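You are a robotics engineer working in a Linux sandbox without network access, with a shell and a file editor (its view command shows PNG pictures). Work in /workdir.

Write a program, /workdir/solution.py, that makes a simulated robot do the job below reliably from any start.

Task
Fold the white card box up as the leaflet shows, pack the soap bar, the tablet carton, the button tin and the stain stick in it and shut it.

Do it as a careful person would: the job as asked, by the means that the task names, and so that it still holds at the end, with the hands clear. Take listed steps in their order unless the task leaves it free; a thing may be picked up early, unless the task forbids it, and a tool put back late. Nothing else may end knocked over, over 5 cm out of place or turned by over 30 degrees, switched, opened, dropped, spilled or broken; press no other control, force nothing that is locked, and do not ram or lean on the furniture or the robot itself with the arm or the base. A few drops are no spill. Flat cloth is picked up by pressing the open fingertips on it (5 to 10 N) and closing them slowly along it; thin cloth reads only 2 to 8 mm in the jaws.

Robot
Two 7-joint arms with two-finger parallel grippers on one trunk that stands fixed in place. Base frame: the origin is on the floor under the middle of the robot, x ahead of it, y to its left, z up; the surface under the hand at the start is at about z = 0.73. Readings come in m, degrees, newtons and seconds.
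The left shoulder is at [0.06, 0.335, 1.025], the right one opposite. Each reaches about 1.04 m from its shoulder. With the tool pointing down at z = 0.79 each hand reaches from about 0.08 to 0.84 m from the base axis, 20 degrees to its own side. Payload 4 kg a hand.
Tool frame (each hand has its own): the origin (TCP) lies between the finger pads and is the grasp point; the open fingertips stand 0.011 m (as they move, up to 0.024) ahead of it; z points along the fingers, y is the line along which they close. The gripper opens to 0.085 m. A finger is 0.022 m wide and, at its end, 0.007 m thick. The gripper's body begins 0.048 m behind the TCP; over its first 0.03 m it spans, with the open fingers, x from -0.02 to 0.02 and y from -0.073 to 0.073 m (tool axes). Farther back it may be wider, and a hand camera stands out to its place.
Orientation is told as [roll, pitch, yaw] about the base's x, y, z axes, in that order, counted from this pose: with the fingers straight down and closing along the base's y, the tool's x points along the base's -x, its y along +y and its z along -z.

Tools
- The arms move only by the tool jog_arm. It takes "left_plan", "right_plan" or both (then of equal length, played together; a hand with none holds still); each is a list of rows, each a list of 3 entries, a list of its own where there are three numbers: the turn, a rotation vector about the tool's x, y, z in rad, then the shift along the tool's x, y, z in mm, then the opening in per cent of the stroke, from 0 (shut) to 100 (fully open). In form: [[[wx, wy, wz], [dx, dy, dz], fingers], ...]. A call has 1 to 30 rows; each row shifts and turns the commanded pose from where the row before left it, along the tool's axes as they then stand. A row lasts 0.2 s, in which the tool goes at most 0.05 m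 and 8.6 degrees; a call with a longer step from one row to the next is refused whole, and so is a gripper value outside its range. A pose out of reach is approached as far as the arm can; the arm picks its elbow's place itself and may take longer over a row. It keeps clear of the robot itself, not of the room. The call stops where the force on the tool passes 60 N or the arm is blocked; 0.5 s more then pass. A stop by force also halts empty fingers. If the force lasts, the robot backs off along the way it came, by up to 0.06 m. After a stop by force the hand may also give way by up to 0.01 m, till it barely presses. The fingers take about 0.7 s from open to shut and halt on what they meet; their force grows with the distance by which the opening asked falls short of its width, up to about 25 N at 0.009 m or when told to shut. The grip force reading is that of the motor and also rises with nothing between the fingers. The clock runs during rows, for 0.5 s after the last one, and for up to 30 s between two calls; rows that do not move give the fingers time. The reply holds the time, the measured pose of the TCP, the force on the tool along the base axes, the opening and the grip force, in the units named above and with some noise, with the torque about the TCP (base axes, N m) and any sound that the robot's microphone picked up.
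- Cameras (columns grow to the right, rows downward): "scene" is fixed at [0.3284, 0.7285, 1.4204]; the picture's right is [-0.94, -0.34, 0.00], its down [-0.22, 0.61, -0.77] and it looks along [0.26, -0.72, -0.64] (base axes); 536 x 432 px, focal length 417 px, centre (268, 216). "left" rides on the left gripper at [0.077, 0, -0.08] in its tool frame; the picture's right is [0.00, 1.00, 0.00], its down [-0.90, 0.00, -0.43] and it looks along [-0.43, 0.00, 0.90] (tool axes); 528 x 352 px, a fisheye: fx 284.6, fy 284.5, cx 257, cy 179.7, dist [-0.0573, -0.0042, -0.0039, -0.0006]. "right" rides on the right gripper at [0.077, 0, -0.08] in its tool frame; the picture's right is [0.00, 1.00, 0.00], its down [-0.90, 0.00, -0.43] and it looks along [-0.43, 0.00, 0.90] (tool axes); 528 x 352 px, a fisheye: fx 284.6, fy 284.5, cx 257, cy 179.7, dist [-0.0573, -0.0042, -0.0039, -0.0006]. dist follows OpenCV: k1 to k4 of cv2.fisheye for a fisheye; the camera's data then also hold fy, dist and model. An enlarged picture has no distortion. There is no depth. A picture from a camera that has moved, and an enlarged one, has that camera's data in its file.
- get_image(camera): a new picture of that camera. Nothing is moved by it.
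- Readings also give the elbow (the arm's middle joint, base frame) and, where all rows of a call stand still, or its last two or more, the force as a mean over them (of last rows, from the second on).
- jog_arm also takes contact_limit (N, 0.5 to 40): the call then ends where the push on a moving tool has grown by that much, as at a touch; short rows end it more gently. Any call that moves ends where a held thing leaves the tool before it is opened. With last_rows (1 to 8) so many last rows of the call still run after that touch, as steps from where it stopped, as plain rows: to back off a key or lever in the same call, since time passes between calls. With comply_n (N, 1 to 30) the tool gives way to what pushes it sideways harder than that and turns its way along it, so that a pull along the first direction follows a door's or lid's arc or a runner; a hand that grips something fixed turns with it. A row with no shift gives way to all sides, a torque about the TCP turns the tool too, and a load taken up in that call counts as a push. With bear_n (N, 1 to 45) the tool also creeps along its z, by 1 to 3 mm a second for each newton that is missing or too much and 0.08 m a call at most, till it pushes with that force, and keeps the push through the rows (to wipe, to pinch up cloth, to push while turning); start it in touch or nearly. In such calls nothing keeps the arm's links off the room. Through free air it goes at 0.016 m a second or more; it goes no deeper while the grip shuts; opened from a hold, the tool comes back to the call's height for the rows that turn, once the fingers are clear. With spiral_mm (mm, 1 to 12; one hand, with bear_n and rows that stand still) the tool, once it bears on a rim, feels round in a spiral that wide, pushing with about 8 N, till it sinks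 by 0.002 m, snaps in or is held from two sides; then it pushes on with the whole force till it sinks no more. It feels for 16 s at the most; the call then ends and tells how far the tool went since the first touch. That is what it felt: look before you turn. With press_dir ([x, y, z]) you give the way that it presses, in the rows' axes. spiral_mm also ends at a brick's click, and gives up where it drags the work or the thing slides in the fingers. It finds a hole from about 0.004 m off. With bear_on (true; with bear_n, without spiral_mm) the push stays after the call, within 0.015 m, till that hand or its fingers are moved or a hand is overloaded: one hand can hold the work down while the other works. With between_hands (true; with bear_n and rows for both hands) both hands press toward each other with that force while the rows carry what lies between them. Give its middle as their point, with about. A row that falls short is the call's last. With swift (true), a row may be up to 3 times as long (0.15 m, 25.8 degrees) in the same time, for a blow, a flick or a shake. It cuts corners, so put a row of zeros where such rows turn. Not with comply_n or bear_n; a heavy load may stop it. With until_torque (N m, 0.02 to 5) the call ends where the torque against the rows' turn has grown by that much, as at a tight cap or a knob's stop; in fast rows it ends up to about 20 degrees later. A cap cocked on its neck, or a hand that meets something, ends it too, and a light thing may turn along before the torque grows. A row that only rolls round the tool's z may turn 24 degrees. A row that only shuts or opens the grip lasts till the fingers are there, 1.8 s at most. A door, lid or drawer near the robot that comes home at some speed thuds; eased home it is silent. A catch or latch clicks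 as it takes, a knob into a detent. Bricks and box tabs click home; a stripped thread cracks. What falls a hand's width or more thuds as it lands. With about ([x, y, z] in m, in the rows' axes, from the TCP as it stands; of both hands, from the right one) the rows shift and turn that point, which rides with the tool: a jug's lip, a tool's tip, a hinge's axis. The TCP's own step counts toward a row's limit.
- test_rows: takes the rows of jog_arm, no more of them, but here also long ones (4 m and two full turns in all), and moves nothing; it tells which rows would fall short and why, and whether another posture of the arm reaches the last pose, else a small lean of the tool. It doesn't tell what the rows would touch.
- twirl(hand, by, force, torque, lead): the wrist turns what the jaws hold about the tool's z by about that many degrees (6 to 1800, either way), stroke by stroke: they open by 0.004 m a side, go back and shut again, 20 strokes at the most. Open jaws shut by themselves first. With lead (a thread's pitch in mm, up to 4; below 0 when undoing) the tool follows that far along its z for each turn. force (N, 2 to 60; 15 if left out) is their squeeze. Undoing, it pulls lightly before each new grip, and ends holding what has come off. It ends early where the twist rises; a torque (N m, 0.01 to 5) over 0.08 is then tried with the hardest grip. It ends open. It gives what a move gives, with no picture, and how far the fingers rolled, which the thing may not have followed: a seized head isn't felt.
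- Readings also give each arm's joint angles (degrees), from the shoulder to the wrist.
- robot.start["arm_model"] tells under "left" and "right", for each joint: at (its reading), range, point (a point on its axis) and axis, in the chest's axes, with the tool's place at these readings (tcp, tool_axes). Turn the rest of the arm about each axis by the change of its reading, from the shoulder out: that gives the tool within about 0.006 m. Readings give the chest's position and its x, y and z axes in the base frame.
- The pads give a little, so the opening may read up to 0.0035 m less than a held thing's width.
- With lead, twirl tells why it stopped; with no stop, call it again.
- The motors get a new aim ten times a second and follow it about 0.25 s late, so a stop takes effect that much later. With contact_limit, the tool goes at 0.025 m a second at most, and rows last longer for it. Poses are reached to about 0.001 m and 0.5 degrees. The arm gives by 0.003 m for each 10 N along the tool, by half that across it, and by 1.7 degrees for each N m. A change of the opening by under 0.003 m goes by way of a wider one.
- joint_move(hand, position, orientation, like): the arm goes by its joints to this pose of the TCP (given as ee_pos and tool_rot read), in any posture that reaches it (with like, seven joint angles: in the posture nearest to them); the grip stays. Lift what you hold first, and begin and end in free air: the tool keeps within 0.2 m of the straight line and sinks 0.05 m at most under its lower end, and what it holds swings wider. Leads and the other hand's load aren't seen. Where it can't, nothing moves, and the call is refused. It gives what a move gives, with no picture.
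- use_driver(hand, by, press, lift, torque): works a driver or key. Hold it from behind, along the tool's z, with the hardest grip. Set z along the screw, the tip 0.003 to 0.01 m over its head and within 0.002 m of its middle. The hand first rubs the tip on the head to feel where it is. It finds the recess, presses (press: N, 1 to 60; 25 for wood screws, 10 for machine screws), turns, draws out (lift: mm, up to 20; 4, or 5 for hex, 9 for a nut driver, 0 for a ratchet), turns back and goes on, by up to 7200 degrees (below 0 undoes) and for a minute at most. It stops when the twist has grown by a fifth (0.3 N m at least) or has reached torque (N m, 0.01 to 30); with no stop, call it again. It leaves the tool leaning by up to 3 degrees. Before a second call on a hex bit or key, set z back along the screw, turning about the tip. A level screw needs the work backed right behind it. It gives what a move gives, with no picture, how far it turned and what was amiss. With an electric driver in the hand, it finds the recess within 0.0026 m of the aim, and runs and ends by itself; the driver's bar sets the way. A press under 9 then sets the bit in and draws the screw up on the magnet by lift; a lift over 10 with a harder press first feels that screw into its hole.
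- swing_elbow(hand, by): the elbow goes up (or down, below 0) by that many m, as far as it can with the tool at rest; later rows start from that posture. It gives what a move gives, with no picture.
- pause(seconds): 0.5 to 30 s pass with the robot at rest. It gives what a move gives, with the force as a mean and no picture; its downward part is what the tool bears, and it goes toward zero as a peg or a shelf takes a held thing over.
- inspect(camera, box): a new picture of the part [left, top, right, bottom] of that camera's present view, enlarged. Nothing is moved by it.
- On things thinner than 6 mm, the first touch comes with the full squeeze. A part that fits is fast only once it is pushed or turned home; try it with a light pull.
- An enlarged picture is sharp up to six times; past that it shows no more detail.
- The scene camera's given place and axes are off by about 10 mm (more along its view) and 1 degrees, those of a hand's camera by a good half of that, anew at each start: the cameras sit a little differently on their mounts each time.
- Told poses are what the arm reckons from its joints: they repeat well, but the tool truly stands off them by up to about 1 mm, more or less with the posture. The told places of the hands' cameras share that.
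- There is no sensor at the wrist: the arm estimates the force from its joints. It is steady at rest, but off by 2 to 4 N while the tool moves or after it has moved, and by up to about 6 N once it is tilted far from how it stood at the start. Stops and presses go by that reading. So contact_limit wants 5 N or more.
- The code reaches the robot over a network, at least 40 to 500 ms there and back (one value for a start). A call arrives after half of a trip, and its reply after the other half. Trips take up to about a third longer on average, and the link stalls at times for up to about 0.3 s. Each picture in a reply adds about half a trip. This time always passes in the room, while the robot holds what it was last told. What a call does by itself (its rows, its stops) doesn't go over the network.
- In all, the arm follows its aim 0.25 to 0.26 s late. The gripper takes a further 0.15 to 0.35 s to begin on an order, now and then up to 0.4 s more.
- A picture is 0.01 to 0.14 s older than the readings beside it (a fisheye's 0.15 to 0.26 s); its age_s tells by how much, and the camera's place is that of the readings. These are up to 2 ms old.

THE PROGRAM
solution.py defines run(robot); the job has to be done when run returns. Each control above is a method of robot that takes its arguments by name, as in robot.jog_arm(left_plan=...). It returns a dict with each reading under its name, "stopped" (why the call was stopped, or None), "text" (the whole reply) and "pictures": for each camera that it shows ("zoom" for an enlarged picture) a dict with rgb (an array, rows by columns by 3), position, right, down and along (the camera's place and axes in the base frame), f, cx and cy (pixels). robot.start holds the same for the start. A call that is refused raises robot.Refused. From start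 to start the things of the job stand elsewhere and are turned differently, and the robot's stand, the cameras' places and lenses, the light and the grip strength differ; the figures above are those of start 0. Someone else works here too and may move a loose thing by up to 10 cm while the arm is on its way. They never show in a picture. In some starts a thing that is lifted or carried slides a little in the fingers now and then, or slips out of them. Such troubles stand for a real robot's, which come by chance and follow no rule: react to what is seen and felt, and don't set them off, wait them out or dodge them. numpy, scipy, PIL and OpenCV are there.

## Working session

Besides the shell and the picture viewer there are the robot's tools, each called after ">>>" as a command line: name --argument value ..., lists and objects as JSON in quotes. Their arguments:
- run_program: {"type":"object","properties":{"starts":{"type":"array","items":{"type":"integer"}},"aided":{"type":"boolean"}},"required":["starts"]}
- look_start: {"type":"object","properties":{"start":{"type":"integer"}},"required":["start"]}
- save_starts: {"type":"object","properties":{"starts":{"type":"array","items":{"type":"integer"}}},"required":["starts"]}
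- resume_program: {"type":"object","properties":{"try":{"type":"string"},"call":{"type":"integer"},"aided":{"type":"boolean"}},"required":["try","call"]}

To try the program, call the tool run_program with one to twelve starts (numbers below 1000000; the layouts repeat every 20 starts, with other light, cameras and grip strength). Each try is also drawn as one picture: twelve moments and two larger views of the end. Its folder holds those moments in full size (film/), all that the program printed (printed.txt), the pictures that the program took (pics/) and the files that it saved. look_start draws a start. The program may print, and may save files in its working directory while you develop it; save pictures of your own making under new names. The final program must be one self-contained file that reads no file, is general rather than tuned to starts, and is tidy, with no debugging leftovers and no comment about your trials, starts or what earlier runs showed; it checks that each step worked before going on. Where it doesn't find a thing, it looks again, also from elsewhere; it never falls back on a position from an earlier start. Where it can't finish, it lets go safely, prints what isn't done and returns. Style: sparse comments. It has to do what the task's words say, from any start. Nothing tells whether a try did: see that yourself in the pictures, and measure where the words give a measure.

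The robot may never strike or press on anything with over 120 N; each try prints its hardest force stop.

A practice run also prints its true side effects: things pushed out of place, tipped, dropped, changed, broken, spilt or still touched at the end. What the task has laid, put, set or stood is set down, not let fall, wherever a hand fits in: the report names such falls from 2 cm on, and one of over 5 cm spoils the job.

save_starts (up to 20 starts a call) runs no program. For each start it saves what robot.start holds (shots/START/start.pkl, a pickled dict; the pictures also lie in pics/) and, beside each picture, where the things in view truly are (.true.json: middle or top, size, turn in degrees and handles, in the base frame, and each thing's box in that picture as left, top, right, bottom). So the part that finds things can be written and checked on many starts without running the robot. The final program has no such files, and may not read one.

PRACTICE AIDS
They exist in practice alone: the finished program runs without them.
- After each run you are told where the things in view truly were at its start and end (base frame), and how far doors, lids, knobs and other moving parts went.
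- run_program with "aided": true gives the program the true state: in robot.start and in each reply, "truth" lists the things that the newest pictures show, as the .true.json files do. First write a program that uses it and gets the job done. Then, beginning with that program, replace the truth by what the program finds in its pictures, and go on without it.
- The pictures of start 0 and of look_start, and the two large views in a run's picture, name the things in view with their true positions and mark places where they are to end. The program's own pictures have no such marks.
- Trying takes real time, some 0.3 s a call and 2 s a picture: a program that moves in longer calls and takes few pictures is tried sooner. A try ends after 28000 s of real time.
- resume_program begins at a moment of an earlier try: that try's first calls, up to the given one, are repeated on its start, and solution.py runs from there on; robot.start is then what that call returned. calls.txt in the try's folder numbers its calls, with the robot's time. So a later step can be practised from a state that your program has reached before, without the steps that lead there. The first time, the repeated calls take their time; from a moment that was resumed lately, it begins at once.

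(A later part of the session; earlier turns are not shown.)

>>> run_program --starts '[203,204,207,208,211,212,214,217,200,216]' --aided true

```text
start 203: the program ran to its end; ended at 521 s after 259 calls; force stops 0; side effects: stain stick was let fall 2 cm into its place; picture: runs/019_start203/film.png
truly, at the start (base frame, m): white card box middle [0.54, 0.045, 0.743], turned 179.0 degrees; soap bar middle [0.583, 0.329, 0.752], turned -134.0 degrees; white card box inside top [0.54, 0.043, 0.745], turned 179.0 degrees; tablet carton middle [0.488, 0.35, 0.752], turned 160.0 degrees; button tin middle [0.667, -0.293, 0.751], turned 76.0 degrees; stain stick middle [0.424, -0.362, 0.752], turned 97.0 degrees; white card box inner wall middle [0.542, 0.217, 0.743], turned to -0.0 degrees (shut 90.0, open 0.0); white card box wall top middle [0.542, 0.188, 0.743], turned to -0.0 degrees (shut 90.0, open 0.0); white card box front wall middle [0.541, 0.158, 0.743], turned to -0.0 degrees (shut 90.0, open 0.0); white card box right front ear middle [0.418, 0.159, 0.743], turned to -0.0 degrees (shut 90.0, open 0.0); white card box right lid wing middle [0.424, -0.178, 0.743], turned to 0.0 degrees (shut 90.0, open 0.0); white card box lid middle [0.537, -0.176, 0.743], turned to 0.0 degrees (shut 90.0, open 0.0); white card box right back ear middle [0.415, -0.066, 0.743], turned to 0.0 degrees (shut 90.0, open 0.0); white card box left front ear middle [0.664, 0.156, 0.743], turned to -0.0 degrees (shut 90.0, open 0.0); white card box right side middle [0.417, 0.046, 0.743], turned to 0.0 degrees (shut 90.0, open 0.0); white card box lid flap middle [0.535, -0.28, 0.743], turned to 0.0 degrees (shut 90.0, open 0.0)
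truly, at the end (base frame, m): white card box back wall middle [0.513, -0.038, 0.77], turned to 87.7 degrees (shut 90.0, open 0.0); white card box lid middle [0.513, 0.043, 0.796], turned to 92.6 degrees (shut 90.0, open 0.0); white card box right lid wing middle [0.422, 0.045, 0.775], turned to 92.8 degrees (shut 90.0, open 0.0); white card box right side middle [0.416, 0.049, 0.77], turned to 89.7 degrees (shut 90.0, open 0.0); laundry kit board middle [0.539, -0.027, 0.736], turned -91.0 degrees; white card box left lid wing middle [0.604, 0.047, 0.775], turned to 92.8 degrees (shut 90.0, open 0.0); white card box left side middle [0.608, 0.051, 0.77], turned to 91.4 degrees (shut 90.0, open 0.0); white card box wall top middle [0.512, 0.133, 0.797], turned to 87.1 degrees (shut 90.0, open 0.0); white card box lid flap middle [0.512, 0.125, 0.774], turned to 87.2 degrees (shut 90.0, open 0.0); white card box inner wall middle [0.512, 0.13, 0.771], turned to 92.1 degrees (shut 90.0, open 0.0); white card box front wall middle [0.512, 0.137, 0.77], turned to 89.5 degrees (shut 90.0, open 0.0); dryer ball middle [0.682, -0.661, 0.756], turned -176.0 degrees; ball holder middle [0.509, -0.73, 0.742], turned -90.0 degrees; laundry kit leaflet middle [0.857, -0.124, 0.863], turned -85.0 degrees
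truly, parts that move: white card box inner wall turns from 90 (shut) to 0 (open) degrees: -0 at the start, -0 to 108.1 on the way, 92.1 at the end; white card box wall top turns from 90 (shut) to 0 (open) degrees: -0 at the start, -0 to 97.9 on the way, 87.1 at the end; white card box front wall turns from 90 (shut) to 0 (open) degrees: -0 at the start, -0 to 90.5 on the way, 89.5 at the end; white card box right front ear turns from 90 (shut) to 0 (open) degrees: -0 at the start, -49.2 to 154.9 on the way, 89.6 at the end; white card box right lid wing turns from 90 (shut) to 0 (open) degrees: 0 at the start, -0.2 to 158.2 on the way, 92.8 at the end; white card box lid turns from 90 (shut) to 0 (open) degrees: 0 at the start, -4.8 to 92.6 on the way, 92.6 at the end; white card box right back ear turns from 90 (shut) to 0 (open) degrees: 0 at the start, -49.1 to 158.8 on the way, 89.8 at the end; white card box left front ear turns from 90 (shut) to 0 (open) degrees: -0 at the start, -41.5 to 152.1 on the way, 89.6 at the end
The box is folded, packed and shut.

start 204: the program ran to its end; ended at 531 s after 264 calls; force stops 0; side effects: none; picture: runs/019_start204/film.png
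truly, at the start (base frame, m): white card box middle [0.539, 0.039, 0.743], turned 180.0 degrees; soap bar middle [0.562, 0.374, 0.752], turned -28.0 degrees; white card box inside top [0.539, 0.038, 0.745], turned 180.0 degrees; tablet carton middle [0.395, 0.239, 0.752], turned -137.0 degrees; button tin middle [0.666, -0.415, 0.751], turned 5.0 degrees; stain stick middle [0.576, -0.426, 0.752], turned 93.0 degrees; white card box lid flap middle [0.538, -0.286, 0.743], turned to 0.0 degrees (shut 90.0, open 0.0); white card box right lid wing middle [0.426, -0.185, 0.743], turned to 0.0 degrees (shut 90.0, open 0.0); white card box lid middle [0.538, -0.182, 0.743], turned to 0.0 degrees (shut 90.0, open 0.0); white card box inner wall middle [0.54, 0.212, 0.743], turned to -0.0 degrees (shut 90.0, open 0.0); white card box wall top middle [0.54, 0.182, 0.743], turned to -0.0 degrees (shut 90.0, open 0.0); white card box left lid wing middle [0.651, -0.186, 0.743], turned to 0.0 degrees (shut 90.0, open 0.0); white card box front wall middle [0.54, 0.152, 0.743], turned to -0.0 degrees (shut 90.0, open 0.0); white card box back wall middle [0.539, -0.074, 0.743], turned to -0.0 degrees (shut 90.0, open 0.0); white card box right front ear middle [0.417, 0.152, 0.743], turned to -0.0 degrees (shut 90.0, open 0.0); white card box right back ear middle [0.416, -0.073, 0.743], turned to 0.0 degrees (shut 90.0, open 0.0)
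truly, at the end (base frame, m): white card box back wall middle [0.52, -0.038, 0.77], turned to 87.7 degrees (shut 90.0, open 0.0); white card box lid middle [0.518, 0.042, 0.796], turned to 92.9 degrees (shut 90.0, open 0.0); white card box right lid wing middle [0.427, 0.044, 0.775], turned to 91.5 degrees (shut 90.0, open 0.0); laundry kit board middle [0.539, -0.032, 0.736], turned -90.0 degrees; white card box right side middle [0.422, 0.047, 0.77], turned to 90.0 degrees (shut 90.0, open 0.0); white card box left lid wing middle [0.609, 0.047, 0.775], turned to 93.9 degrees (shut 90.0, open 0.0); white card box left side middle [0.614, 0.051, 0.77], turned to 91.4 degrees (shut 90.0, open 0.0); white card box wall top middle [0.516, 0.133, 0.797], turned to 85.8 degrees (shut 90.0, open 0.0); white card box lid flap middle [0.517, 0.125, 0.773], turned to 86.9 degrees (shut 90.0, open 0.0); white card box inner wall middle [0.516, 0.129, 0.771], turned to 93.4 degrees (shut 90.0, open 0.0); white card box front wall middle [0.516, 0.136, 0.77], turned to 89.5 degrees (shut 90.0, open 0.0); dryer ball middle [0.682, -0.661, 0.756], turned -176.0 degrees; ball holder middle [0.509, -0.73, 0.742], turned -90.0 degrees
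truly, parts that move: white card box lid flap turns from 90 (shut) to 0 (open) degrees: 0 at the start, -1.5 to 118 on the way, 86.9 at the end; white card box right lid wing turns from 90 (shut) to 0 (open) degrees: 0 at the start, 0 to 156.2 on the way, 91.5 at the end; white card box lid turns from 90 (shut) to 0 (open) degrees: 0 at the start, -4.1 to 92.9 on the way, 92.9 at the end; white card box inner wall turns from 90 (shut) to 0 (open) degrees: -0 at the start, -0 to 108.8 on the way, 93.4 at the end; white card box wall top turns from 90 (shut) to 0 (open) degrees: -0 at the start, -0 to 97.5 on the way, 85.8 at the end; white card box left lid wing turns from 90 (shut) to 0 (open) degrees: 0 at the start, 0 to 160.1 on the way, 93.9 at the end; white card box front wall turns from 90 (shut) to 0 (open) degrees: -0 at the start, -0 to 90.5 on the way, 89.5 at the end; white card box back wall turns from 90 (shut) to 0 (open) degrees: -0 at the start, -0.2 to 90.5 on the way, 87.7 at the end
The box is folded, packed and shut.

start 207: the program ran to its end; ended at 595 s after 260 calls; force stops 0; side effects: none; picture: runs/019_start207/film.png
truly, at the start (base frame, m): white card box middle [0.483, 0.158, 0.743], turned -180.0 degrees; soap bar middle [0.626, 0.427, 0.752], turned -146.0 degrees; white card box inside top [0.483, 0.156, 0.745], turned -180.0 degrees; tablet carton middle [0.348, 0.408, 0.752], turned -39.0 degrees; button tin middle [0.393, -0.351, 0.751], turned -169.0 degrees; stain stick middle [0.478, -0.276, 0.752], turned -141.0 degrees; white card box lid flap middle [0.485, -0.167, 0.743], turned to 0.0 degrees (shut 90.0, open 0.0); white card box lid middle [0.484, -0.063, 0.743], turned to 0.0 degrees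 (shut 90.0, open 0.0); white card box left lid wing middle [0.597, -0.066, 0.743], turned to 0.0 degrees (shut 90.0, open 0.0); white card box right lid wing middle [0.372, -0.068, 0.743], turned to 0.0 degrees (shut 90.0, open 0.0); white card box back wall middle [0.484, 0.045, 0.743], turned to -0.0 degrees (shut 90.0, open 0.0); white card box inner wall middle [0.482, 0.33, 0.743], turned to -0.0 degrees (shut 90.0, open 0.0); white card box left back ear middle [0.607, 0.046, 0.743], turned to 0.0 degrees (shut 90.0, open 0.0); white card box wall top middle [0.482, 0.301, 0.743], turned to -0.0 degrees (shut 90.0, open 0.0); white card box front wall middle [0.482, 0.271, 0.743], turned to -0.0 degrees (shut 90.0, open 0.0); laundry kit board middle [0.483, 0.086, 0.736], turned -90.0 degrees
truly, at the end (base frame, m): white card box back wall middle [0.495, 0.082, 0.77], turned to 87.7 degrees (shut 90.0, open 0.0); white card box lid middle [0.491, 0.163, 0.797], turned to 92.2 degrees (shut 90.0, open 0.0); laundry kit board middle [0.484, 0.086, 0.736], turned -90.0 degrees; white card box right lid wing middle [0.4, 0.162, 0.776], turned to 92.6 degrees (shut 90.0, open 0.0); white card box right side middle [0.394, 0.165, 0.77], turned to 89.9 degrees (shut 90.0, open 0.0); white card box left lid wing middle [0.581, 0.171, 0.776], turned to 93.2 degrees (shut 90.0, open 0.0); white card box left side middle [0.587, 0.175, 0.77], turned to 90.1 degrees (shut 90.0, open 0.0); white card box wall top middle [0.486, 0.253, 0.797], turned to 87.6 degrees (shut 90.0, open 0.0); white card box lid flap middle [0.487, 0.245, 0.775], turned to 87.5 degrees (shut 90.0, open 0.0); white card box inner wall middle [0.487, 0.25, 0.771], turned to 91.6 degrees (shut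 90.0, open 0.0); white card box front wall middle [0.486, 0.257, 0.77], turned to 89.5 degrees (shut 90.0, open 0.0); dryer ball middle [0.632, -0.561, 0.756], turned -176.0 degrees; laundry kit leaflet middle [0.817, 0.005, 0.863], turned -97.0 degrees; ball holder middle [0.459, -0.63, 0.742], turned -90.0 degrees
truly, parts that move: white card box lid flap turns from 90 (shut) to 0 (open) degrees: 0 at the start, -1.7 to 117.5 on the way, 87.5 at the end; white card box lid turns from 90 (shut) to 0 (open) degrees: 0 at the start, -4.2 to 92.2 on the way, 92.2 at the end; white card box left lid wing turns from 90 (shut) to 0 (open) degrees: 0 at the start, 0 to 158.7 on the way, 93.2 at the end; white card box right lid wing turns from 90 (shut) to 0 (open) degrees: 0 at the start, 0 to 157.4 on the way, 92.6 at the end; white card box back wall turns from 90 (shut) to 0 (open) degrees: -0 at the start, -0.1 to 90.5 on the way, 87.7 at the end; white card box inner wall turns from 90 (shut) to 0 (open) degrees: -0 at the start, -0 to 108.7 on the way, 91.6 at the end; white card box left back ear turns from 90 (shut) to 0 (open) degrees: 0 at the start, -67.5 to 158.3 on the way, 90.9 at the end; white card box wall top turns from 90 (shut) to 0 (open) degrees: -0 at the start, -0 to 98.3 on the way, 87.6 at the end
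The box is folded, packed and shut.

start 208: the program ran to its end; ended at 532 s after 258 calls; force stops 0; side effects: stain stick was let fall 4 cm into its place; picture: runs/019_start208/film.png
truly, at the start (base frame, m): white card box middle [0.549, 0.092, 0.743], turned -180.0 degrees; soap bar middle [0.671, 0.344, 0.752], turned 125.0 degrees; white card box inside top [0.549, 0.09, 0.745], turned -180.0 degrees; tablet carton middle [0.483, 0.407, 0.752], turned 136.0 degrees; button tin middle [0.603, -0.387, 0.751], turned 148.0 degrees; stain stick middle [0.421, -0.303, 0.752], turned 146.0 degrees; white card box inner wall middle [0.549, 0.264, 0.743], turned to -0.0 degrees (shut 90.0, open 0.0); white card box wall top middle [0.549, 0.235, 0.743], turned to -0.0 degrees (shut 90.0, open 0.0); white card box lid middle [0.549, -0.129, 0.743], turned to 0.0 degrees (shut 90.0, open 0.0); white card box front wall middle [0.549, 0.205, 0.743], turned to -0.0 degrees (shut 90.0, open 0.0); white card box lid flap middle [0.549, -0.233, 0.743], turned to 0.0 degrees (shut 90.0, open 0.0); white card box right lid wing middle [0.436, -0.133, 0.743], turned to 0.0 degrees (shut 90.0, open 0.0); white card box left front ear middle [0.672, 0.205, 0.743], turned to -0.0 degrees (shut 90.0, open 0.0); white card box right front ear middle [0.426, 0.204, 0.743], turned to -0.0 degrees (shut 90.0, open 0.0); white card box left lid wing middle [0.662, -0.133, 0.743], turned to 0.0 degrees (shut 90.0, open 0.0); white card box back wall middle [0.549, -0.021, 0.743], turned to -0.0 degrees (shut 90.0, open 0.0)
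truly, at the end (base frame, m): white card box back wall middle [0.528, 0.014, 0.77], turned to 87.7 degrees (shut 90.0, open 0.0); white card box lid middle [0.525, 0.095, 0.796], turned to 93.0 degrees (shut 90.0, open 0.0); white card box right lid wing middle [0.434, 0.095, 0.775], turned to 92.9 degrees (shut 90.0, open 0.0); laundry kit board middle [0.549, 0.02, 0.736], turned -90.0 degrees; white card box right side middle [0.429, 0.099, 0.77], turned to 89.9 degrees (shut 90.0, open 0.0); white card box left lid wing middle [0.616, 0.101, 0.775], turned to 92.0 degrees (shut 90.0, open 0.0); white card box left side middle [0.621, 0.105, 0.77], turned to 91.4 degrees (shut 90.0, open 0.0); white card box wall top middle [0.523, 0.185, 0.797], turned to 86.5 degrees (shut 90.0, open 0.0); white card box inner wall middle [0.523, 0.182, 0.771], turned to 92.7 degrees (shut 90.0, open 0.0); white card box front wall middle [0.522, 0.189, 0.77], turned to 89.5 degrees (shut 90.0, open 0.0); dryer ball middle [0.682, -0.61, 0.756], turned -176.0 degrees; ball holder middle [0.509, -0.68, 0.742], turned -90.0 degrees; laundry kit leaflet middle [0.871, -0.058, 0.863], turned -85.0 degrees
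truly, parts that move: white card box inner wall turns from 90 (shut) to 0 (open) degrees: -0 at the start, -0 to 108.8 on the way, 92.7 at the end; white card box wall top turns from 90 (shut) to 0 (open) degrees: -0 at the start, -0 to 97.6 on the way, 86.5 at the end; white card box lid turns from 90 (shut) to 0 (open) degrees: 0 at the start, -4.3 to 93 on the way, 93 at the end; white card box front wall turns from 90 (shut) to 0 (open) degrees: -0 at the start, -0 to 90.5 on the way, 89.5 at the end; white card box lid flap turns from 90 (shut) to 0 (open) degrees: 0 at the start, -1.1 to 117.5 on the way, 86.8 at the end; white card box right lid wing turns from 90 (shut) to 0 (open) degrees: 0 at the start, -0.1 to 158.4 on the way, 92.9 at the end; white card box left front ear turns from 90 (shut) to 0 (open) degrees: -0 at the start, -30.2 to 151.1 on the way, 89.6 at the end; white card box right front ear turns from 90 (shut) to 0 (open) degrees: -0 at the start, -67.5 to 153.8 on the way, 89.6 at the end
The box is folded, packed and shut.

start 211: the program ran to its end; ended at 617 s after 262 calls; force stops 0; side effects: none; picture: runs/019_start211/film.png
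truly, at the start (base frame, m): white card box middle [0.582, 0.126, 0.743], turned 180.0 degrees; soap bar middle [0.719, 0.398, 0.752], turned 85.0 degrees; white card box inside top [0.582, 0.124, 0.745], turned 180.0 degrees; tablet carton middle [0.447, 0.378, 0.752], turned 36.0 degrees; button tin middle [0.617, -0.318, 0.751], turned 114.0 degrees; stain stick middle [0.528, -0.343, 0.752], turned 5.0 degrees; white card box inner wall middle [0.582, 0.298, 0.743], turned to -0.0 degrees (shut 90.0, open 0.0); white card box wall top middle [0.582, 0.269, 0.743], turned to -0.0 degrees (shut 90.0, open 0.0); white card box right front ear middle [0.459, 0.239, 0.743], turned to -0.0 degrees (shut 90.0, open 0.0); white card box front wall middle [0.582, 0.239, 0.743], turned to -0.0 degrees (shut 90.0, open 0.0); white card box right lid wing middle [0.468, -0.099, 0.743], turned to 0.0 degrees (shut 90.0, open 0.0); white card box left front ear middle [0.705, 0.238, 0.743], turned to -0.0 degrees (shut 90.0, open 0.0); white card box right side middle [0.458, 0.126, 0.743], turned to 0.0 degrees (shut 90.0, open 0.0); white card box lid flap middle [0.581, -0.199, 0.743], turned to 0.0 degrees (shut 90.0, open 0.0); white card box lid middle [0.581, -0.096, 0.743], turned to 0.0 degrees (shut 90.0, open 0.0); white card box right back ear middle [0.458, 0.013, 0.743], turned to 0.0 degrees (shut 90.0, open 0.0)
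truly, at the end (base frame, m): white card box back wall middle [0.555, 0.046, 0.77], turned to 87.8 degrees (shut 90.0, open 0.0); white card box lid middle [0.553, 0.127, 0.796], turned to 92.6 degrees (shut 90.0, open 0.0); white card box right side middle [0.456, 0.131, 0.77], turned to 89.9 degrees (shut 90.0, open 0.0); laundry kit board middle [0.582, 0.054, 0.736], turned -90.0 degrees; white card box left lid wing middle [0.644, 0.133, 0.775], turned to 92.4 degrees (shut 90.0, open 0.0); white card box left side middle [0.648, 0.137, 0.77], turned to 91.4 degrees (shut 90.0, open 0.0); white card box wall top middle [0.55, 0.217, 0.797], turned to 85.5 degrees (shut 90.0, open 0.0); white card box lid flap middle [0.55, 0.209, 0.773], turned to 87.2 degrees (shut 90.0, open 0.0); white card box inner wall middle [0.55, 0.214, 0.771], turned to 93.7 degrees (shut 90.0, open 0.0); white card box front wall middle [0.55, 0.221, 0.77], turned to 89.5 degrees (shut 90.0, open 0.0); dryer ball middle [0.732, -0.56, 0.756], turned -176.0 degrees; ball holder middle [0.559, -0.63, 0.742], turned -90.0 degrees; laundry kit leaflet middle [0.883, 0.047, 0.863], turned -90.0 degrees
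truly, parts that move: white card box inner wall turns from 90 (shut) to 0 (open) degrees: -0 at the start, -0 to 107.4 on the way, 93.7 at the end; white card box wall top turns from 90 (shut) to 0 (open) degrees: -0 at the start, -0 to 97.8 on the way, 85.5 at the end; white card box right front ear turns from 90 (shut) to 0 (open) degrees: -0 at the start, -58 to 154.2 on the way, 89.6 at the end; white card box front wall turns from 90 (shut) to 0 (open) degrees: -0 at the start, -0 to 90.5 on the way, 89.5 at the end; white card box right lid wing turns from 90 (shut) to 0 (open) degrees: 0 at the start, -0.1 to 158.7 on the way, 93.4 at the end; white card box left front ear turns from 90 (shut) to 0 (open) degrees: -0 at the start, -29.7 to 150.4 on the way, 89.6 at the end; white card box right side turns from 90 (shut) to 0 (open) degrees: 0 at the start, 0 to 154.8 on the way, 89.9 at the end; white card box lid flap turns from 90 (shut) to 0 (open) degrees: 0 at the start, -1.1 to 118.2 on the way, 87.2 at the end
The box is folded, packed and shut.

start 212: the program ran to its end; ended at 522 s after 259 calls; force stops 0; side effects: stain stick was let fall 2 cm into its place; picture: runs/019_start212/film.png
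truly, at the start (base frame, m): white card box middle [0.444, 0.055, 0.743], turned -179.0 degrees; soap bar middle [0.595, 0.345, 0.752], turned -6.0 degrees; white card box inside top [0.444, 0.054, 0.745], turned -179.0 degrees; tablet carton middle [0.301, 0.367, 0.752], turned 52.0 degrees; button tin middle [0.313, -0.335, 0.751], turned -85.0 degrees; stain stick middle [0.533, -0.379, 0.752], turned 174.0 degrees; white card box lid middle [0.446, -0.166, 0.743], turned to 0.0 degrees (shut 90.0, open 0.0); white card box front wall middle [0.443, 0.169, 0.743], turned to -0.0 degrees (shut 90.0, open 0.0); white card box wall top middle [0.443, 0.199, 0.743], turned to -0.0 degrees (shut 90.0, open 0.0); white card box right lid wing middle [0.334, -0.17, 0.743], turned to 0.0 degrees (shut 90.0, open 0.0); white card box lid flap middle [0.447, -0.269, 0.743], turned to 0.0 degrees (shut 90.0, open 0.0); white card box inner wall middle [0.443, 0.228, 0.743], turned to -0.0 degrees (shut 90.0, open 0.0); white card box right front ear middle [0.32, 0.167, 0.743], turned to -0.0 degrees (shut 90.0, open 0.0); white card box back wall middle [0.445, -0.058, 0.743], turned to -0.0 degrees (shut 90.0, open 0.0); white card box left lid wing middle [0.559, -0.168, 0.743], turned to 0.0 degrees (shut 90.0, open 0.0); white card box left front ear middle [0.566, 0.169, 0.743], turned to -0.0 degrees (shut 90.0, open 0.0)
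truly, at the end (base frame, m): white card box middle [0.47, 0.065, 0.743], turned -178.0 degrees; white card box back wall middle [0.472, -0.022, 0.77], turned to 87.7 degrees (shut 90.0, open 0.0); white card box lid middle [0.47, 0.058, 0.796], turned to 92.6 degrees (shut 90.0, open 0.0); laundry kit board middle [0.445, -0.016, 0.736], turned -89.0 degrees; white card box right side middle [0.373, 0.062, 0.77], turned to 90.2 degrees (shut 90.0, open 0.0); white card box left lid wing middle [0.56, 0.064, 0.775], turned to 93.9 degrees (shut 90.0, open 0.0); white card box left side middle [0.565, 0.068, 0.77], turned to 91.4 degrees (shut 90.0, open 0.0); white card box wall top middle [0.467, 0.149, 0.797], turned to 89.9 degrees (shut 90.0, open 0.0); white card box lid flap middle [0.467, 0.14, 0.773], turned to 87.1 degrees (shut 90.0, open 0.0); white card box inner wall middle [0.467, 0.145, 0.77], turned to 89.3 degrees (shut 90.0, open 0.0); white card box front wall middle [0.467, 0.152, 0.77], turned to 89.5 degrees (shut 90.0, open 0.0); dryer ball middle [0.582, -0.661, 0.756], turned -176.0 degrees; laundry kit leaflet middle [0.776, -0.018, 0.863], turned -100.0 degrees; ball holder middle [0.409, -0.73, 0.742], turned -90.0 degrees; dryer ball middle [0.66, -0.702, 0.756], turned -35.0 degrees
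truly, parts that move: white card box lid turns from 90 (shut) to 0 (open) degrees: 0 at the start, -4.4 to 92.6 on the way, 92.6 at the end; white card box front wall turns from 90 (shut) to 0 (open) degrees: -0 at the start, -0 to 90.5 on the way, 89.5 at the end; white card box wall top turns from 90 (shut) to 0 (open) degrees: -0 at the start, -0 to 97.9 on the way, 89.9 at the end; white card box right lid wing turns from 90 (shut) to 0 (open) degrees: 0 at the start, 0 to 155.7 on the way, 91.3 at the end; white card box lid flap turns from 90 (shut) to 0 (open) degrees: 0 at the start, -1.5 to 117.7 on the way, 87.1 at the end; white card box inner wall turns from 90 (shut) to 0 (open) degrees: -0 at the start, -0 to 109.9 on the way, 89.3 at the end; white card box right front ear turns from 90 (shut) to 0 (open) degrees: -0 at the start, -68.5 to 150.7 on the way, 89.6 at the end; white card box back wall turns from 90 (shut) to 0 (open) degrees: -0 at the start, -0.1 to 90.5 on the way, 87.7 at the end
The box is folded, packed and shut.

start 214: the program ran to its end; ended at 651 s after 267 calls; force stops 0; side effects: stain stick was let fall 4 cm into its place; picture: runs/019_start214/film.png
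truly, at the start (base frame, m): white card box middle [0.493, 0.179, 0.743], turned -180.0 degrees; soap bar middle [0.644, 0.399, 0.752], turned 102.0 degrees; white card box inside top [0.493, 0.177, 0.745], turned -180.0 degrees; tablet carton middle [0.353, 0.379, 0.752], turned -118.0 degrees; button tin middle [0.541, -0.208, 0.751], turned 105.0 degrees; stain stick middle [0.554, -0.317, 0.752], turned 159.0 degrees; white card box wall top middle [0.493, 0.322, 0.743], turned to -0.0 degrees (shut 90.0, open 0.0); white card box front wall middle [0.493, 0.292, 0.743], turned to -0.0 degrees (shut 90.0, open 0.0); white card box inner wall middle [0.493, 0.352, 0.743], turned to -0.0 degrees (shut 90.0, open 0.0); white card box left front ear middle [0.616, 0.292, 0.743], turned to -0.0 degrees (shut 90.0, open 0.0); white card box left side middle [0.617, 0.18, 0.743], turned to 0.0 degrees (shut 90.0, open 0.0); white card box right front ear middle [0.37, 0.291, 0.743], turned to -0.0 degrees (shut 90.0, open 0.0); white card box lid flap middle [0.495, -0.146, 0.743], turned to 0.0 degrees (shut 90.0, open 0.0); white card box lid middle [0.494, -0.042, 0.743], turned to 0.0 degrees (shut 90.0, open 0.0); white card box right lid wing middle [0.382, -0.046, 0.743], turned to 0.0 degrees (shut 90.0, open 0.0); white card box right side middle [0.37, 0.179, 0.743], turned to 0.0 degrees (shut 90.0, open 0.0)
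truly, at the end (base frame, m): white card box back wall middle [0.496, 0.105, 0.77], turned to 87.6 degrees (shut 90.0, open 0.0); white card box lid middle [0.495, 0.186, 0.796], turned to 92.6 degrees (shut 90.0, open 0.0); laundry kit board middle [0.494, 0.108, 0.736], turned -90.0 degrees; white card box right lid wing middle [0.403, 0.188, 0.776], turned to 90.7 degrees (shut 90.0, open 0.0); white card box right side middle [0.398, 0.192, 0.77], turned to 90.0 degrees (shut 90.0, open 0.0); white card box left lid wing middle [0.587, 0.19, 0.776], turned to 90.6 degrees (shut 90.0, open 0.0); white card box left side middle [0.591, 0.194, 0.77], turned to 91.4 degrees (shut 90.0, open 0.0); white card box wall top middle [0.494, 0.276, 0.797], turned to 86.9 degrees (shut 90.0, open 0.0); white card box inner wall middle [0.494, 0.272, 0.771], turned to 92.3 degrees (shut 90.0, open 0.0); white card box front wall middle [0.494, 0.28, 0.77], turned to 89.5 degrees (shut 90.0, open 0.0); laundry kit leaflet middle [0.824, 0.063, 0.863], turned -83.0 degrees; dryer ball middle [0.632, -0.561, 0.756], turned -176.0 degrees
truly, parts that move: white card box wall top turns from 90 (shut) to 0 (open) degrees: -0 at the start, -0 to 97.9 on the way, 86.9 at the end; white card box front wall turns from 90 (shut) to 0 (open) degrees: -0 at the start, -0 to 90.5 on the way, 89.5 at the end; white card box inner wall turns from 90 (shut) to 0 (open) degrees: -0 at the start, -0 to 107.8 on the way, 92.3 at the end; white card box left front ear turns from 90 (shut) to 0 (open) degrees: -0 at the start, -56.5 to 148.9 on the way, 89.6 at the end; white card box left side turns from 90 (shut) to 0 (open) degrees: 0 at the start, 0 to 154.4 on the way, 91.4 at the end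; white card box right front ear turns from 90 (shut) to 0 (open) degrees: -0 at the start, -69.9 to 152.9 on the way, 89.6 at the end; white card box lid flap turns from 90 (shut) to 0 (open) degrees: 0 at the start, -1.5 to 117.9 on the way, 87.2 at the end; white card box lid turns from 90 (shut) to 0 (open) degrees: 0 at the start, -4 to 92.6 on the way, 92.6 at the end
The box is folded, packed and shut.

start 217: the program ran to its end; ended at 570 s after 255 calls; force stops 0; side effects: none; picture: runs/019_start217/film.png
truly, at the start (base frame, m): white card box middle [0.499, 0.042, 0.743], turned 180.0 degrees; soap bar middle [0.653, 0.286, 0.752], turned -133.0 degrees; white card box inside top [0.499, 0.04, 0.745], turned 180.0 degrees; tablet carton middle [0.441, 0.391, 0.752], turned -123.0 degrees; button tin middle [0.605, -0.444, 0.751], turned 107.0 degrees; stain stick middle [0.657, -0.328, 0.752], turned -19.0 degrees; white card box lid middle [0.499, -0.179, 0.743], turned to 0.0 degrees (shut 90.0, open 0.0); white card box lid flap middle [0.499, -0.283, 0.743], turned to 0.0 degrees (shut 90.0, open 0.0); white card box right lid wing middle [0.386, -0.183, 0.743], turned to 0.0 degrees (shut 90.0, open 0.0); white card box left lid wing middle [0.612, -0.183, 0.743], turned to 0.0 degrees (shut 90.0, open 0.0); white card box back wall middle [0.499, -0.071, 0.743], turned to -0.0 degrees (shut 90.0, open 0.0); white card box right back ear middle [0.376, -0.071, 0.743], turned to 0.0 degrees (shut 90.0, open 0.0); white card box left back ear middle [0.622, -0.071, 0.743], turned to 0.0 degrees (shut 90.0, open 0.0); white card box inner wall middle [0.499, 0.214, 0.743], turned to -0.0 degrees (shut 90.0, open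 0.0); laundry kit board middle [0.499, -0.03, 0.736], turned -90.0 degrees; white card box wall top middle [0.499, 0.185, 0.743], turned to -0.0 degrees (shut 90.0, open 0.0)
truly, at the end (base frame, m): white card box back wall middle [0.492, -0.038, 0.77], turned to 87.9 degrees (shut 90.0, open 0.0); white card box lid middle [0.488, 0.042, 0.795], turned to 93.1 degrees (shut 90.0, open 0.0); white card box right lid wing middle [0.397, 0.041, 0.774], turned to 93.6 degrees (shut 90.0, open 0.0); laundry kit board middle [0.499, -0.03, 0.736], turned -90.0 degrees; white card box right side middle [0.391, 0.044, 0.77], turned to 89.7 degrees (shut 90.0, open 0.0); white card box left lid wing middle [0.577, 0.05, 0.774], turned to 97.8 degrees (shut 90.0, open 0.0); white card box left side middle [0.583, 0.054, 0.77], turned to 91.4 degrees (shut 90.0, open 0.0); white card box wall top middle [0.483, 0.133, 0.797], turned to 87.1 degrees (shut 90.0, open 0.0); white card box inner wall middle [0.483, 0.129, 0.771], turned to 92.1 degrees (shut 90.0, open 0.0); white card box front wall middle [0.483, 0.136, 0.77], turned to 89.5 degrees (shut 90.0, open 0.0); dryer ball middle [0.632, -0.661, 0.756], turned -176.0 degrees; laundry kit leaflet middle [0.801, -0.002, 0.863], turned -93.0 degrees; ball holder middle [0.459, -0.73, 0.742], turned -90.0 degrees; dryer ball middle [0.71, -0.702, 0.756], turned -35.0 degrees
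truly, parts that move: white card box lid turns from 90 (shut) to 0 (open) degrees: 0 at the start, -4.3 to 93.1 on the way, 93.1 at the end; white card box lid flap turns from 90 (shut) to 0 (open) degrees: 0 at the start, -1.3 to 117.5 on the way, 86.7 at the end; white card box right lid wing turns from 90 (shut) to 0 (open) degrees: 0 at the start, 0 to 159 on the way, 93.6 at the end; white card box left lid wing turns from 90 (shut) to 0 (open) degrees: 0 at the start, 0 to 166.1 on the way, 97.8 at the end; white card box back wall turns from 90 (shut) to 0 (open) degrees: -0 at the start, -0.3 to 90.6 on the way, 87.9 at the end; white card box right back ear turns from 90 (shut) to 0 (open) degrees: 0 at the start, -42.2 to 161.2 on the way, 91.8 at the end; white card box left back ear turns from 90 (shut) to 0 (open) degrees: 0 at the start, -66.4 to 161.3 on the way, 92.7 at the end; white card box inner wall turns from 90 (shut) to 0 (open) degrees: -0 at the start, -0 to 110.5 on the way, 92.1 at the end
The box is folded, packed and shut.

start 200: the program ran to its end; ended at 580 s after 259 calls; force stops 0; side effects: none; picture: runs/019_start200/film.png
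truly, at the start (base frame, m): white card box middle [0.584, 0.061, 0.743], turned 180.0 degrees; soap bar middle [0.636, 0.369, 0.752], turned -42.0 degrees; white card box inside top [0.584, 0.059, 0.745], turned 180.0 degrees; tablet carton middle [0.511, 0.387, 0.752], turned -22.0 degrees; button tin middle [0.503, -0.434, 0.751], turned -148.0 degrees; stain stick middle [0.723, -0.371, 0.752], turned -159.0 degrees; white card box right lid wing middle [0.469, -0.163, 0.743], turned to 0.0 degrees (shut 90.0, open 0.0); white card box lid middle [0.582, -0.16, 0.743], turned to 0.0 degrees (shut 90.0, open 0.0); white card box right front ear middle [0.461, 0.174, 0.743], turned to -0.0 degrees (shut 90.0, open 0.0); white card box front wall middle [0.584, 0.174, 0.743], turned to -0.0 degrees (shut 90.0, open 0.0); white card box wall top middle [0.584, 0.204, 0.743], turned to -0.0 degrees (shut 90.0, open 0.0); white card box lid flap middle [0.581, -0.264, 0.743], turned to 0.0 degrees (shut 90.0, open 0.0); white card box inner wall middle [0.585, 0.233, 0.743], turned to -0.0 degrees (shut 90.0, open 0.0); white card box right back ear middle [0.46, -0.051, 0.743], turned to 0.0 degrees (shut 90.0, open 0.0); white card box right side middle [0.46, 0.062, 0.743], turned to 0.0 degrees (shut 90.0, open 0.0); white card box back wall middle [0.583, -0.052, 0.743], turned to -0.0 degrees (shut 90.0, open 0.0)
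truly, at the end (base frame, m): white card box back wall middle [0.568, -0.018, 0.77], turned to 87.8 degrees (shut 90.0, open 0.0); white card box lid middle [0.565, 0.063, 0.796], turned to 92.5 degrees (shut 90.0, open 0.0); white card box right lid wing middle [0.474, 0.063, 0.775], turned to 93.0 degrees (shut 90.0, open 0.0); laundry kit board middle [0.584, -0.011, 0.736], turned -90.0 degrees; white card box right side middle [0.468, 0.067, 0.77], turned to 90.1 degrees (shut 90.0, open 0.0); white card box left lid wing middle [0.656, 0.07, 0.775], turned to 92.3 degrees (shut 90.0, open 0.0); white card box left side middle [0.66, 0.073, 0.77], turned to 91.4 degrees (shut 90.0, open 0.0); white card box wall top middle [0.562, 0.153, 0.797], turned to 86.5 degrees (shut 90.0, open 0.0); white card box inner wall middle [0.562, 0.15, 0.771], turned to 92.7 degrees (shut 90.0, open 0.0); white card box front wall middle [0.562, 0.157, 0.77], turned to 89.5 degrees (shut 90.0, open 0.0); dryer ball middle [0.732, -0.66, 0.756], turned -176.0 degrees; ball holder middle [0.559, -0.73, 0.742], turned -90.0 degrees
truly, parts that move: white card box right lid wing turns from 90 (shut) to 0 (open) degrees: 0 at the start, -0.1 to 158.2 on the way, 93 at the end; white card box lid turns from 90 (shut) to 0 (open) degrees: 0 at the start, -4.8 to 92.5 on the way, 92.5 at the end; white card box right front ear turns from 90 (shut) to 0 (open) degrees: -0 at the start, -61.9 to 158 on the way, 89.6 at the end; white card box front wall turns from 90 (shut) to 0 (open) degrees: -0 at the start, -0 to 90.6 on the way, 89.5 at the end; white card box wall top turns from 90 (shut) to 0 (open) degrees: -0 at the start, -0 to 97.7 on the way, 86.5 at the end; white card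 box lid flap turns from 90 (shut) to 0 (open) degrees: 0 at the start, -1.2 to 117.8 on the way, 87.2 at the end; white card box inner wall turns from 90 (shut) to 0 (open) degrees: -0 at the start, -0 to 109.7 on the way, 92.7 at the end; white card box right back ear turns from 90 (shut) to 0 (open) degrees: 0 at the start, -61.9 to 156.6 on the way, 91.1 at the end
The box is folded, packed and shut.

start 216: the program ran to its end; ended at 698 s after 337 calls; force stops 1, the hardest at 60 N; side effects: none; picture: runs/019_start216/film.png
truly, at the start (base frame, m): white card box middle [0.534, 0.026, 0.743], turned -180.0 degrees; soap bar middle [0.47, 0.278, 0.752], turned 65.0 degrees; white card box inside top [0.534, 0.024, 0.745], turned -180.0 degrees; tablet carton middle [0.491, 0.366, 0.752], turned -21.0 degrees; button tin middle [0.614, -0.497, 0.746], turned -180.0 degrees; stain stick middle [0.613, -0.431, 0.752], turned 178.0 degrees; white card box front wall middle [0.534, 0.139, 0.743], turned to -0.0 degrees (shut 90.0, open 0.0); white card box wall top middle [0.533, 0.169, 0.743], turned to 0.0 degrees (shut 90.0, open 0.0); white card box inner wall middle [0.533, 0.198, 0.743], turned to 0.0 degrees (shut 90.0, open 0.0); white card box right front ear middle [0.411, 0.138, 0.743], turned to -0.0 degrees (shut 90.0, open 0.0); white card box left front ear middle [0.657, 0.139, 0.743], turned to -0.0 degrees (shut 90.0, open 0.0); white card box right side middle [0.411, 0.025, 0.743], turned to 0.0 degrees (shut 90.0, open 0.0); white card box left side middle [0.657, 0.027, 0.743], turned to 0.0 degrees (shut 90.0, open 0.0); white card box lid middle [0.536, -0.195, 0.743], turned to 0.0 degrees (shut 90.0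, open 0.0); white card box right lid wing middle [0.423, -0.2, 0.743], turned to 0.0 degrees (shut 90.0, open 0.0); white card box lid flap middle [0.536, -0.299, 0.743], turned to 0.0 degrees (shut 90.0, open 0.0)
truly, at the end (base frame, m): white card box middle [0.502, 0.034, 0.743], turned 179.0 degrees; soap bar middle [0.54, 0.064, 0.755], turned 89.0 degrees; white card box inside top [0.502, 0.032, 0.745], turned 179.0 degrees; tablet carton middle [0.47, 0.062, 0.755], turned -91.0 degrees; button tin middle [0.467, -0.014, 0.754], turned -91.0 degrees; stain stick middle [0.524, -0.014, 0.755], turned 82.0 degrees; white card box lid flap middle [0.499, -0.156, 0.942], turned to 63.0 degrees (shut 90.0, open 0.0); white card box right lid wing middle [0.408, -0.112, 0.865], turned to 90.9 degrees (shut 90.0, open 0.0); white card box lid middle [0.499, -0.13, 0.852], turned to 17.8 degrees (shut 90.0, open 0.0); white card box left lid wing middle [0.593, -0.114, 0.865], turned to 87.5 degrees (shut 90.0, open 0.0); white card box right side middle [0.405, 0.035, 0.77], turned to 90.2 degrees (shut 90.0, open 0.0); white card box wall top middle [0.503, 0.117, 0.797], turned to 85.9 degrees (shut 90.0, open 0.0); white card box right back ear middle [0.433, -0.047, 0.77], turned to 92.0 degrees (shut 90.0, open 0.0); white card box inner wall middle [0.503, 0.113, 0.771], turned to 93.3 degrees (shut 90.0, open 0.0); white card box back wall middle [0.5, -0.072, 0.762], turned to 43.9 degrees (shut 90.0, open 0.0); white card box front wall middle [0.503, 0.121, 0.77], turned to 89.5 degrees (shut 90.0, open 0.0)
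truly, parts that move: white card box front wall turns from 90 (shut) to 0 (open) degrees: -0 at the start, -0 to 90.5 on the way, 89.5 at the end; white card box wall top turns from 90 (shut) to 0 (open) degrees: 0 at the start, 0 to 97.9 on the way, 85.9 at the end; white card box inner wall turns from 90 (shut) to 0 (open) degrees: 0 at the start, 0 to 109 on the way, 93.3 at the end; white card box right front ear turns from 90 (shut) to 0 (open) degrees: -0 at the start, -63.9 to 152 on the way, 89.6 at the end; white card box left front ear turns from 90 (shut) to 0 (open) degrees: -0 at the start, -27.9 to 152.8 on the way, 89.6 at the end; white card box right side turns from 90 (shut) to 0 (open) degrees: 0 at the start, 0 to 156.5 on the way, 90.2 at the end; white card box left side turns from 90 (shut) to 0 (open) degrees: 0 at the start, 0 to 146.9 on the way, 91.4 at the end; white card box lid turns from 90 (shut) to 0 (open) degrees: 0 at the start, -4.1 to 39.2 on the way, 17.8 at the end
packing the button tin: the fingers did not get it
packing the button tin: the fingers did not get it
packing the button tin: the fingers did not get it
packing the button tin: stopped in row 1 (right hand): the force on the tool passed its limit at 60 N (the readings are from after the stop); the commanded pose is now the measured one
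shutting the box: a wing caught on a wall
shutting the box: a wing caught on a wall
shutting the box: a wing caught on a wall
Stopped: shutting the box did not work. Not done: shutting the box.
```

```bash
cd /workdir && for s in 203 208 212 214 204; do echo == $s; sed -n '/STEP packing the stain/,/STEP shut/p' runs/019_start$s/log.txt | grep -v "photograph\|travel" | cut -c1-170; done
```

```text
== 203
STEP packing the stain stick #226
     stain stick [-93.3 -407.7] yaw 98 floor 0 score 0.92 err [-0.6 1.9 1.4]
     #230 hover r[-94.0 -406.4 65.9] e[-0.6 1.1 0.9] F[-0.5 -0.3 0.6] w41.2 wt=87 bw=32 flap=63 nw=93 fw=93
     stain stick [-93.7 -407.8] yaw 97 floor 0 score 0.83 err [-0.9 1.8 0.5]
     #232 pick r[-94.6 -406.2 33.1] e[-0.9 1.4 1.1] F[-1.1 0.2 0.3] w41.2 wt=87 bw=32 flap=63 nw=93 fw=93
     #233 pick r[-94.8 -406.0 7.8] e[-1.1 1.6 1.2] F[0.4 1.4 0.7] w41.2 wt=87 bw=32 flap=63 nw=93 fw=93
     #234 grip r[-94.4 -406.1 6.1] e[-0.7 1.5 1.4] F[-0.3 1.0 -0.3] w26.0 wt=87 bw=32 flap=63 nw=93 fw=93
     #235 put_in r[-93.9 -406.3 26.1] e[-0.2 1.3 1.4] F[-0.7 1.0 -1.7] w26.0 wt=87 bw=32 flap=63 nw=93 fw=93
   !! #237 ["stopped in row 4 (right hand): the force on the tool changed by as much as was asked; the commanded pose now lies on the row's line, as far along as the tool
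     #237 put_in r[23.3 -45.1 44.6] e[0.0 0.0 0.0] F[-0.3 1.4 -0.1] w26.0 wt=87 bw=32 fsbe=93
     #238 grip r[23.2 -45.4 46.7] e[-0.1 -0.2 0.9] F[-0.3 1.2 -0.3] w34.8 wt=87 bw=32
     #239 put_in r[23.1 -45.4 136.5] e[-0.2 -0.2 0.7] F[-0.4 0.7 -0.4] w34.8 wt=87 bw=32 fw=93
  #242 t=468 look sup 0.95 moved [-1.3 0.2 -0.1] err [-0.3 -0.2 0.0 -0.5] wt=87 flap=63 nw=93 fw=93
     stain stick [21.8 -51.9] yaw 79 floor 3 score 0.74 err [-0.0 0.1 1.0]
STEP shutting the box #242
== 208
STEP packing the stain stick #227
     stain stick [-115.3 -403.2] yaw 146 floor 0 score 0.63 err [1.9 -0.6 1.2]
     #229 hover r[-113.7 -403.5 64.8] e[1.6 -0.2 -0.2] F[1.2 -1.0 1.1] w41.2 wt=86 iw=93 bw=31 flap=63 nw=93
     stain stick [-115.6 -399.7] yaw 145 floor 0 score 0.92 err [1.5 2.9 0.5]
     #231 pick r[-114.3 -399.7 32.0] e[1.3 0.1 0.0] F[1.6 0.0 -0.1] w41.2 wt=86 iw=93 bw=31 flap=63 nw=93
     #232 pick r[-114.0 -399.6 6.8] e[1.6 0.2 0.2] F[0.8 -0.7 0.2] w41.2 wt=86 iw=93 bw=31 flap=63 nw=93
     #233 grip r[-113.9 -399.7 5.0] e[1.7 0.1 0.3] F[0.4 -0.8 0.2] w26.0 wt=86 iw=93 bw=31 flap=63 nw=93
     #234 put_in r[-114.0 -399.4 25.2] e[1.5 0.4 0.5] F[0.6 -1.6 -1.1] w26.0 wt=86 iw=93 bw=31 flap=63 nw=93
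   !! #236 ["stopped in row 4 (right hand): the force on the tool changed by as much as was asked; the commanded pose now lies on the row's line, as far along as the tool
     #236 put_in r[24.6 -45.5 47.1] e[0.0 0.0 0.0] F[0.1 -0.2 -1.3] w26.0 wt=86 iw=93 bw=31 fsbe=94
     #237 grip r[25.0 -46.8 48.7] e[0.4 -1.3 0.4] F[0.5 -0.5 -2.2] w34.9 wt=86 iw=93 bw=31
     #238 put_in r[24.6 -47.2 138.6] e[0.0 -1.7 0.3] F[0.7 0.5 -0.5] w34.9 wt=86 iw=93 bw=31
  #241 t=480 look sup 0.92 moved [0.1 -0.0 0.1] err [2.2 1.6 0.3 -0.3] wt=86 iw=93 flap=63 nw=93
     stain stick [25.0 -49.7] yaw 84 floor 3 score 0.60 err [3.7 2.7 2.2]
STEP shutting the box #241
== 212
STEP packing the stain stick #226
     stain stick [49.5 -461.6] yaw 177 floor 0 score 0.85 err [0.6 -15.2 5.4]
     #228 hover r[50.5 -459.9 64.9] e[1.0 1.7 -0.1] F[-0.8 0.7 1.0] w41.6 flap=63 fw=94
     stain stick [49.1 -448.1] yaw 172 floor 0 score 0.97 err [-0.2 -1.6 0.2]
     #230 hover r[49.9 -446.8 64.9] e[0.7 1.2 -0.1] F[-1.4 0.4 0.1] w41.6 flap=63 fw=94
     stain stick [49.0 -447.9] yaw 173 floor 0 score 0.94 err [-0.3 -1.4 0.5]
     #232 pick r[50.1 -446.2 32.1] e[1.0 1.6 0.1] F[-0.7 0.4 1.5] w41.6 flap=63 fw=94
     #233 pick r[49.8 -446.1 6.6] e[0.7 1.7 0.0] F[0.5 1.9 0.7] w41.6 flap=63 fw=94
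     #234 grip r[49.9 -446.2 4.8] e[0.8 1.6 0.1] F[0.3 2.1 0.5] w26.0 flap=63 fw=94
     #235 put_in r[49.8 -446.3 24.7] e[0.7 1.5 0.0] F[-0.8 -0.2 -0.7] w26.0 flap=63 fw=94
   !! #237 ["stopped in row 4 (right hand): the force on the tool changed by as much as was asked; the commanded pose now lies on the row's line, as far along as the tool
     #237 put_in r[23.7 -44.6 45.4] e[0.0 0.0 0.0] F[0.4 1.3 0.4] w26.0 bw=32 fsbe=93
     #238 grip r[25.0 -46.0 46.4] e[1.3 -1.3 -0.2] F[0.2 1.0 0.6] w35.2 bw=32
     #239 put_in r[24.8 -46.3 136.7] e[1.1 -1.6 0.1] F[-0.9 0.5 -0.7] w34.7 bw=32 fw=94
  #242 t=472 look sup 0.94 moved [-0.1 -0.5 -0.0] err [-0.1 0.1 -0.1 -0.2] flap=63 fw=94
     stain stick [23.4 -46.8] yaw 82 floor 3 score 0.69 err [0.8 2.1 1.5]
STEP shutting the box #242
== 214
STEP packing the stain stick #234
     stain stick [23.1 -525.6] yaw 68 floor 0 score 0.98 err [-30.9 -16.5 89.8]
     #236 hover r[22.0 -525.6 64.7] e[-1.1 0.0 -0.3] F[1.1 0.0 0.4] w41.6 wt=87 flap=64
     stain stick [55.3 -510.2] yaw 157 floor 0 score 0.78 err [1.1 -0.8 -1.9]
     #238 hover r[54.7 -510.0 64.0] e[-0.5 0.2 -1.0] F[0.4 0.0 1.5] w41.6 wt=87 flap=64
     stain stick [53.9 -508.1] yaw 159 floor 0 score 0.92 err [-0.3 1.3 0.1]
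     #240 pick r[53.4 -508.1 31.4] e[-0.5 0.0 -0.6] F[1.5 1.5 -0.6] w41.6 wt=87 flap=64
     #241 pick r[52.8 -508.3 6.2] e[-1.1 -0.2 -0.4] F[1.0 -0.4 0.7] w41.6 wt=87 flap=64
     #242 grip r[52.8 -508.3 4.7] e[-1.1 -0.2 0.0] F[0.8 -0.1 1.4] w26.0 wt=87 flap=64
     #243 put_in r[53.0 -507.7 24.0] e[-0.9 0.4 -0.7] F[0.6 -0.3 -0.2] w26.0 wt=87 flap=64
   !! #245 ["stopped in row 4 (right hand): the force on the tool changed by as much as was asked; the commanded pose now lies on the row's line, as far along as the tool
     #245 put_in r[24.1 -45.6 46.2] e[0.0 0.0 0.0] F[1.5 -0.6 1.4] w26.0 wt=87 bw=32 fsbe=95
     #246 grip r[24.8 -46.7 47.3] e[0.7 -1.1 -0.1] F[1.6 0.3 -0.4] w35.1 wt=87 bw=32
     #247 put_in r[24.7 -46.9 137.3] e[0.6 -1.3 -0.1] F[0.9 -0.8 -0.8] w34.8 wt=87 bw=32
  #250 t=593 look sup 0.92 moved [-0.9 -0.1 -0.1] err [0.6 0.8 -0.3 -0.6] wt=87 flap=64
     stain stick [23.6 -49.9] yaw 83 floor 3 score 0.61 err [1.5 1.1 2.0]
STEP shutting the box #250
== 204
STEP packing the stain stick #232
     stain stick [50.8 -479.0] yaw 90 floor 0 score 0.96 err [2.0 -1.9 -1.5]
     #234 hover r[51.5 -478.6 64.0] e[0.8 0.4 -1.0] F[-1.3 1.3 -0.1] w40.8 wt=86 iw=94 lid=-1 flap=64 fw=94
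     stain stick [49.6 -474.8] yaw 93 floor 0 score 0.74 err [0.7 2.3 0.8]
     #236 pick r[50.6 -474.5 32.0] e[1.0 0.3 0.0] F[-1.4 0.1 1.4] w40.8 wt=86 iw=94 lid=-1 flap=64 fw=94
     #237 pick r[50.7 -474.2 6.0] e[1.1 0.6 -0.6] F[-0.7 0.8 1.4] w40.8 wt=86 iw=94 lid=-1 flap=64 fw=94
     #238 grip r[50.7 -474.1 4.7] e[1.1 0.7 0.0] F[0.0 0.8 2.0] w26.1 wt=86 iw=94 lid=-1 flap=64 fw=94
     #239 put_in r[50.3 -473.8 24.5] e[0.7 1.0 -0.2] F[-1.3 0.9 0.0] w26.1 wt=86 iw=94 lid=-1 flap=64 fw=94
     #241 put_in r[24.5 -44.2 35.5] e[0.4 2.8 5.5] F[-4.3 0.5 10.0] w26.1 wt=86 iw=94 bw=31 fsbe=94
   !! #242 ["stopped in row 5 (right hand): the force on the tool changed by as much as was asked; the commanded pose now lies on the row's line, as far along as the tool
     #242 put_in r[25.1 -45.9 19.8] e[0.0 0.0 0.0] F[-0.9 0.9 0.9] w26.1 wt=86 iw=94 bw=31
     #243 grip r[25.2 -46.0 21.0] e[0.1 0.0 0.0] F[-1.0 1.0 1.1] w34.8 wt=86 iw=94 bw=31
     #244 put_in r[25.2 -46.1 110.6] e[0.1 -0.1 -0.4] F[-1.4 0.0 -0.4] w34.8 wt=86 iw=94 bw=31 fw=94
  #247 t=482 look sup 0.87 moved [-0.0 -0.2 0.2] err [-0.1 0.8 -0.3 0.3] wt=86 iw=94 lid=-1 flap=64 fw=94
     stain stick [28.2 -47.5] yaw 99 floor 3 score 0.54 err [0.3 2.0 2.7]
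STEP shutting the box #247
```

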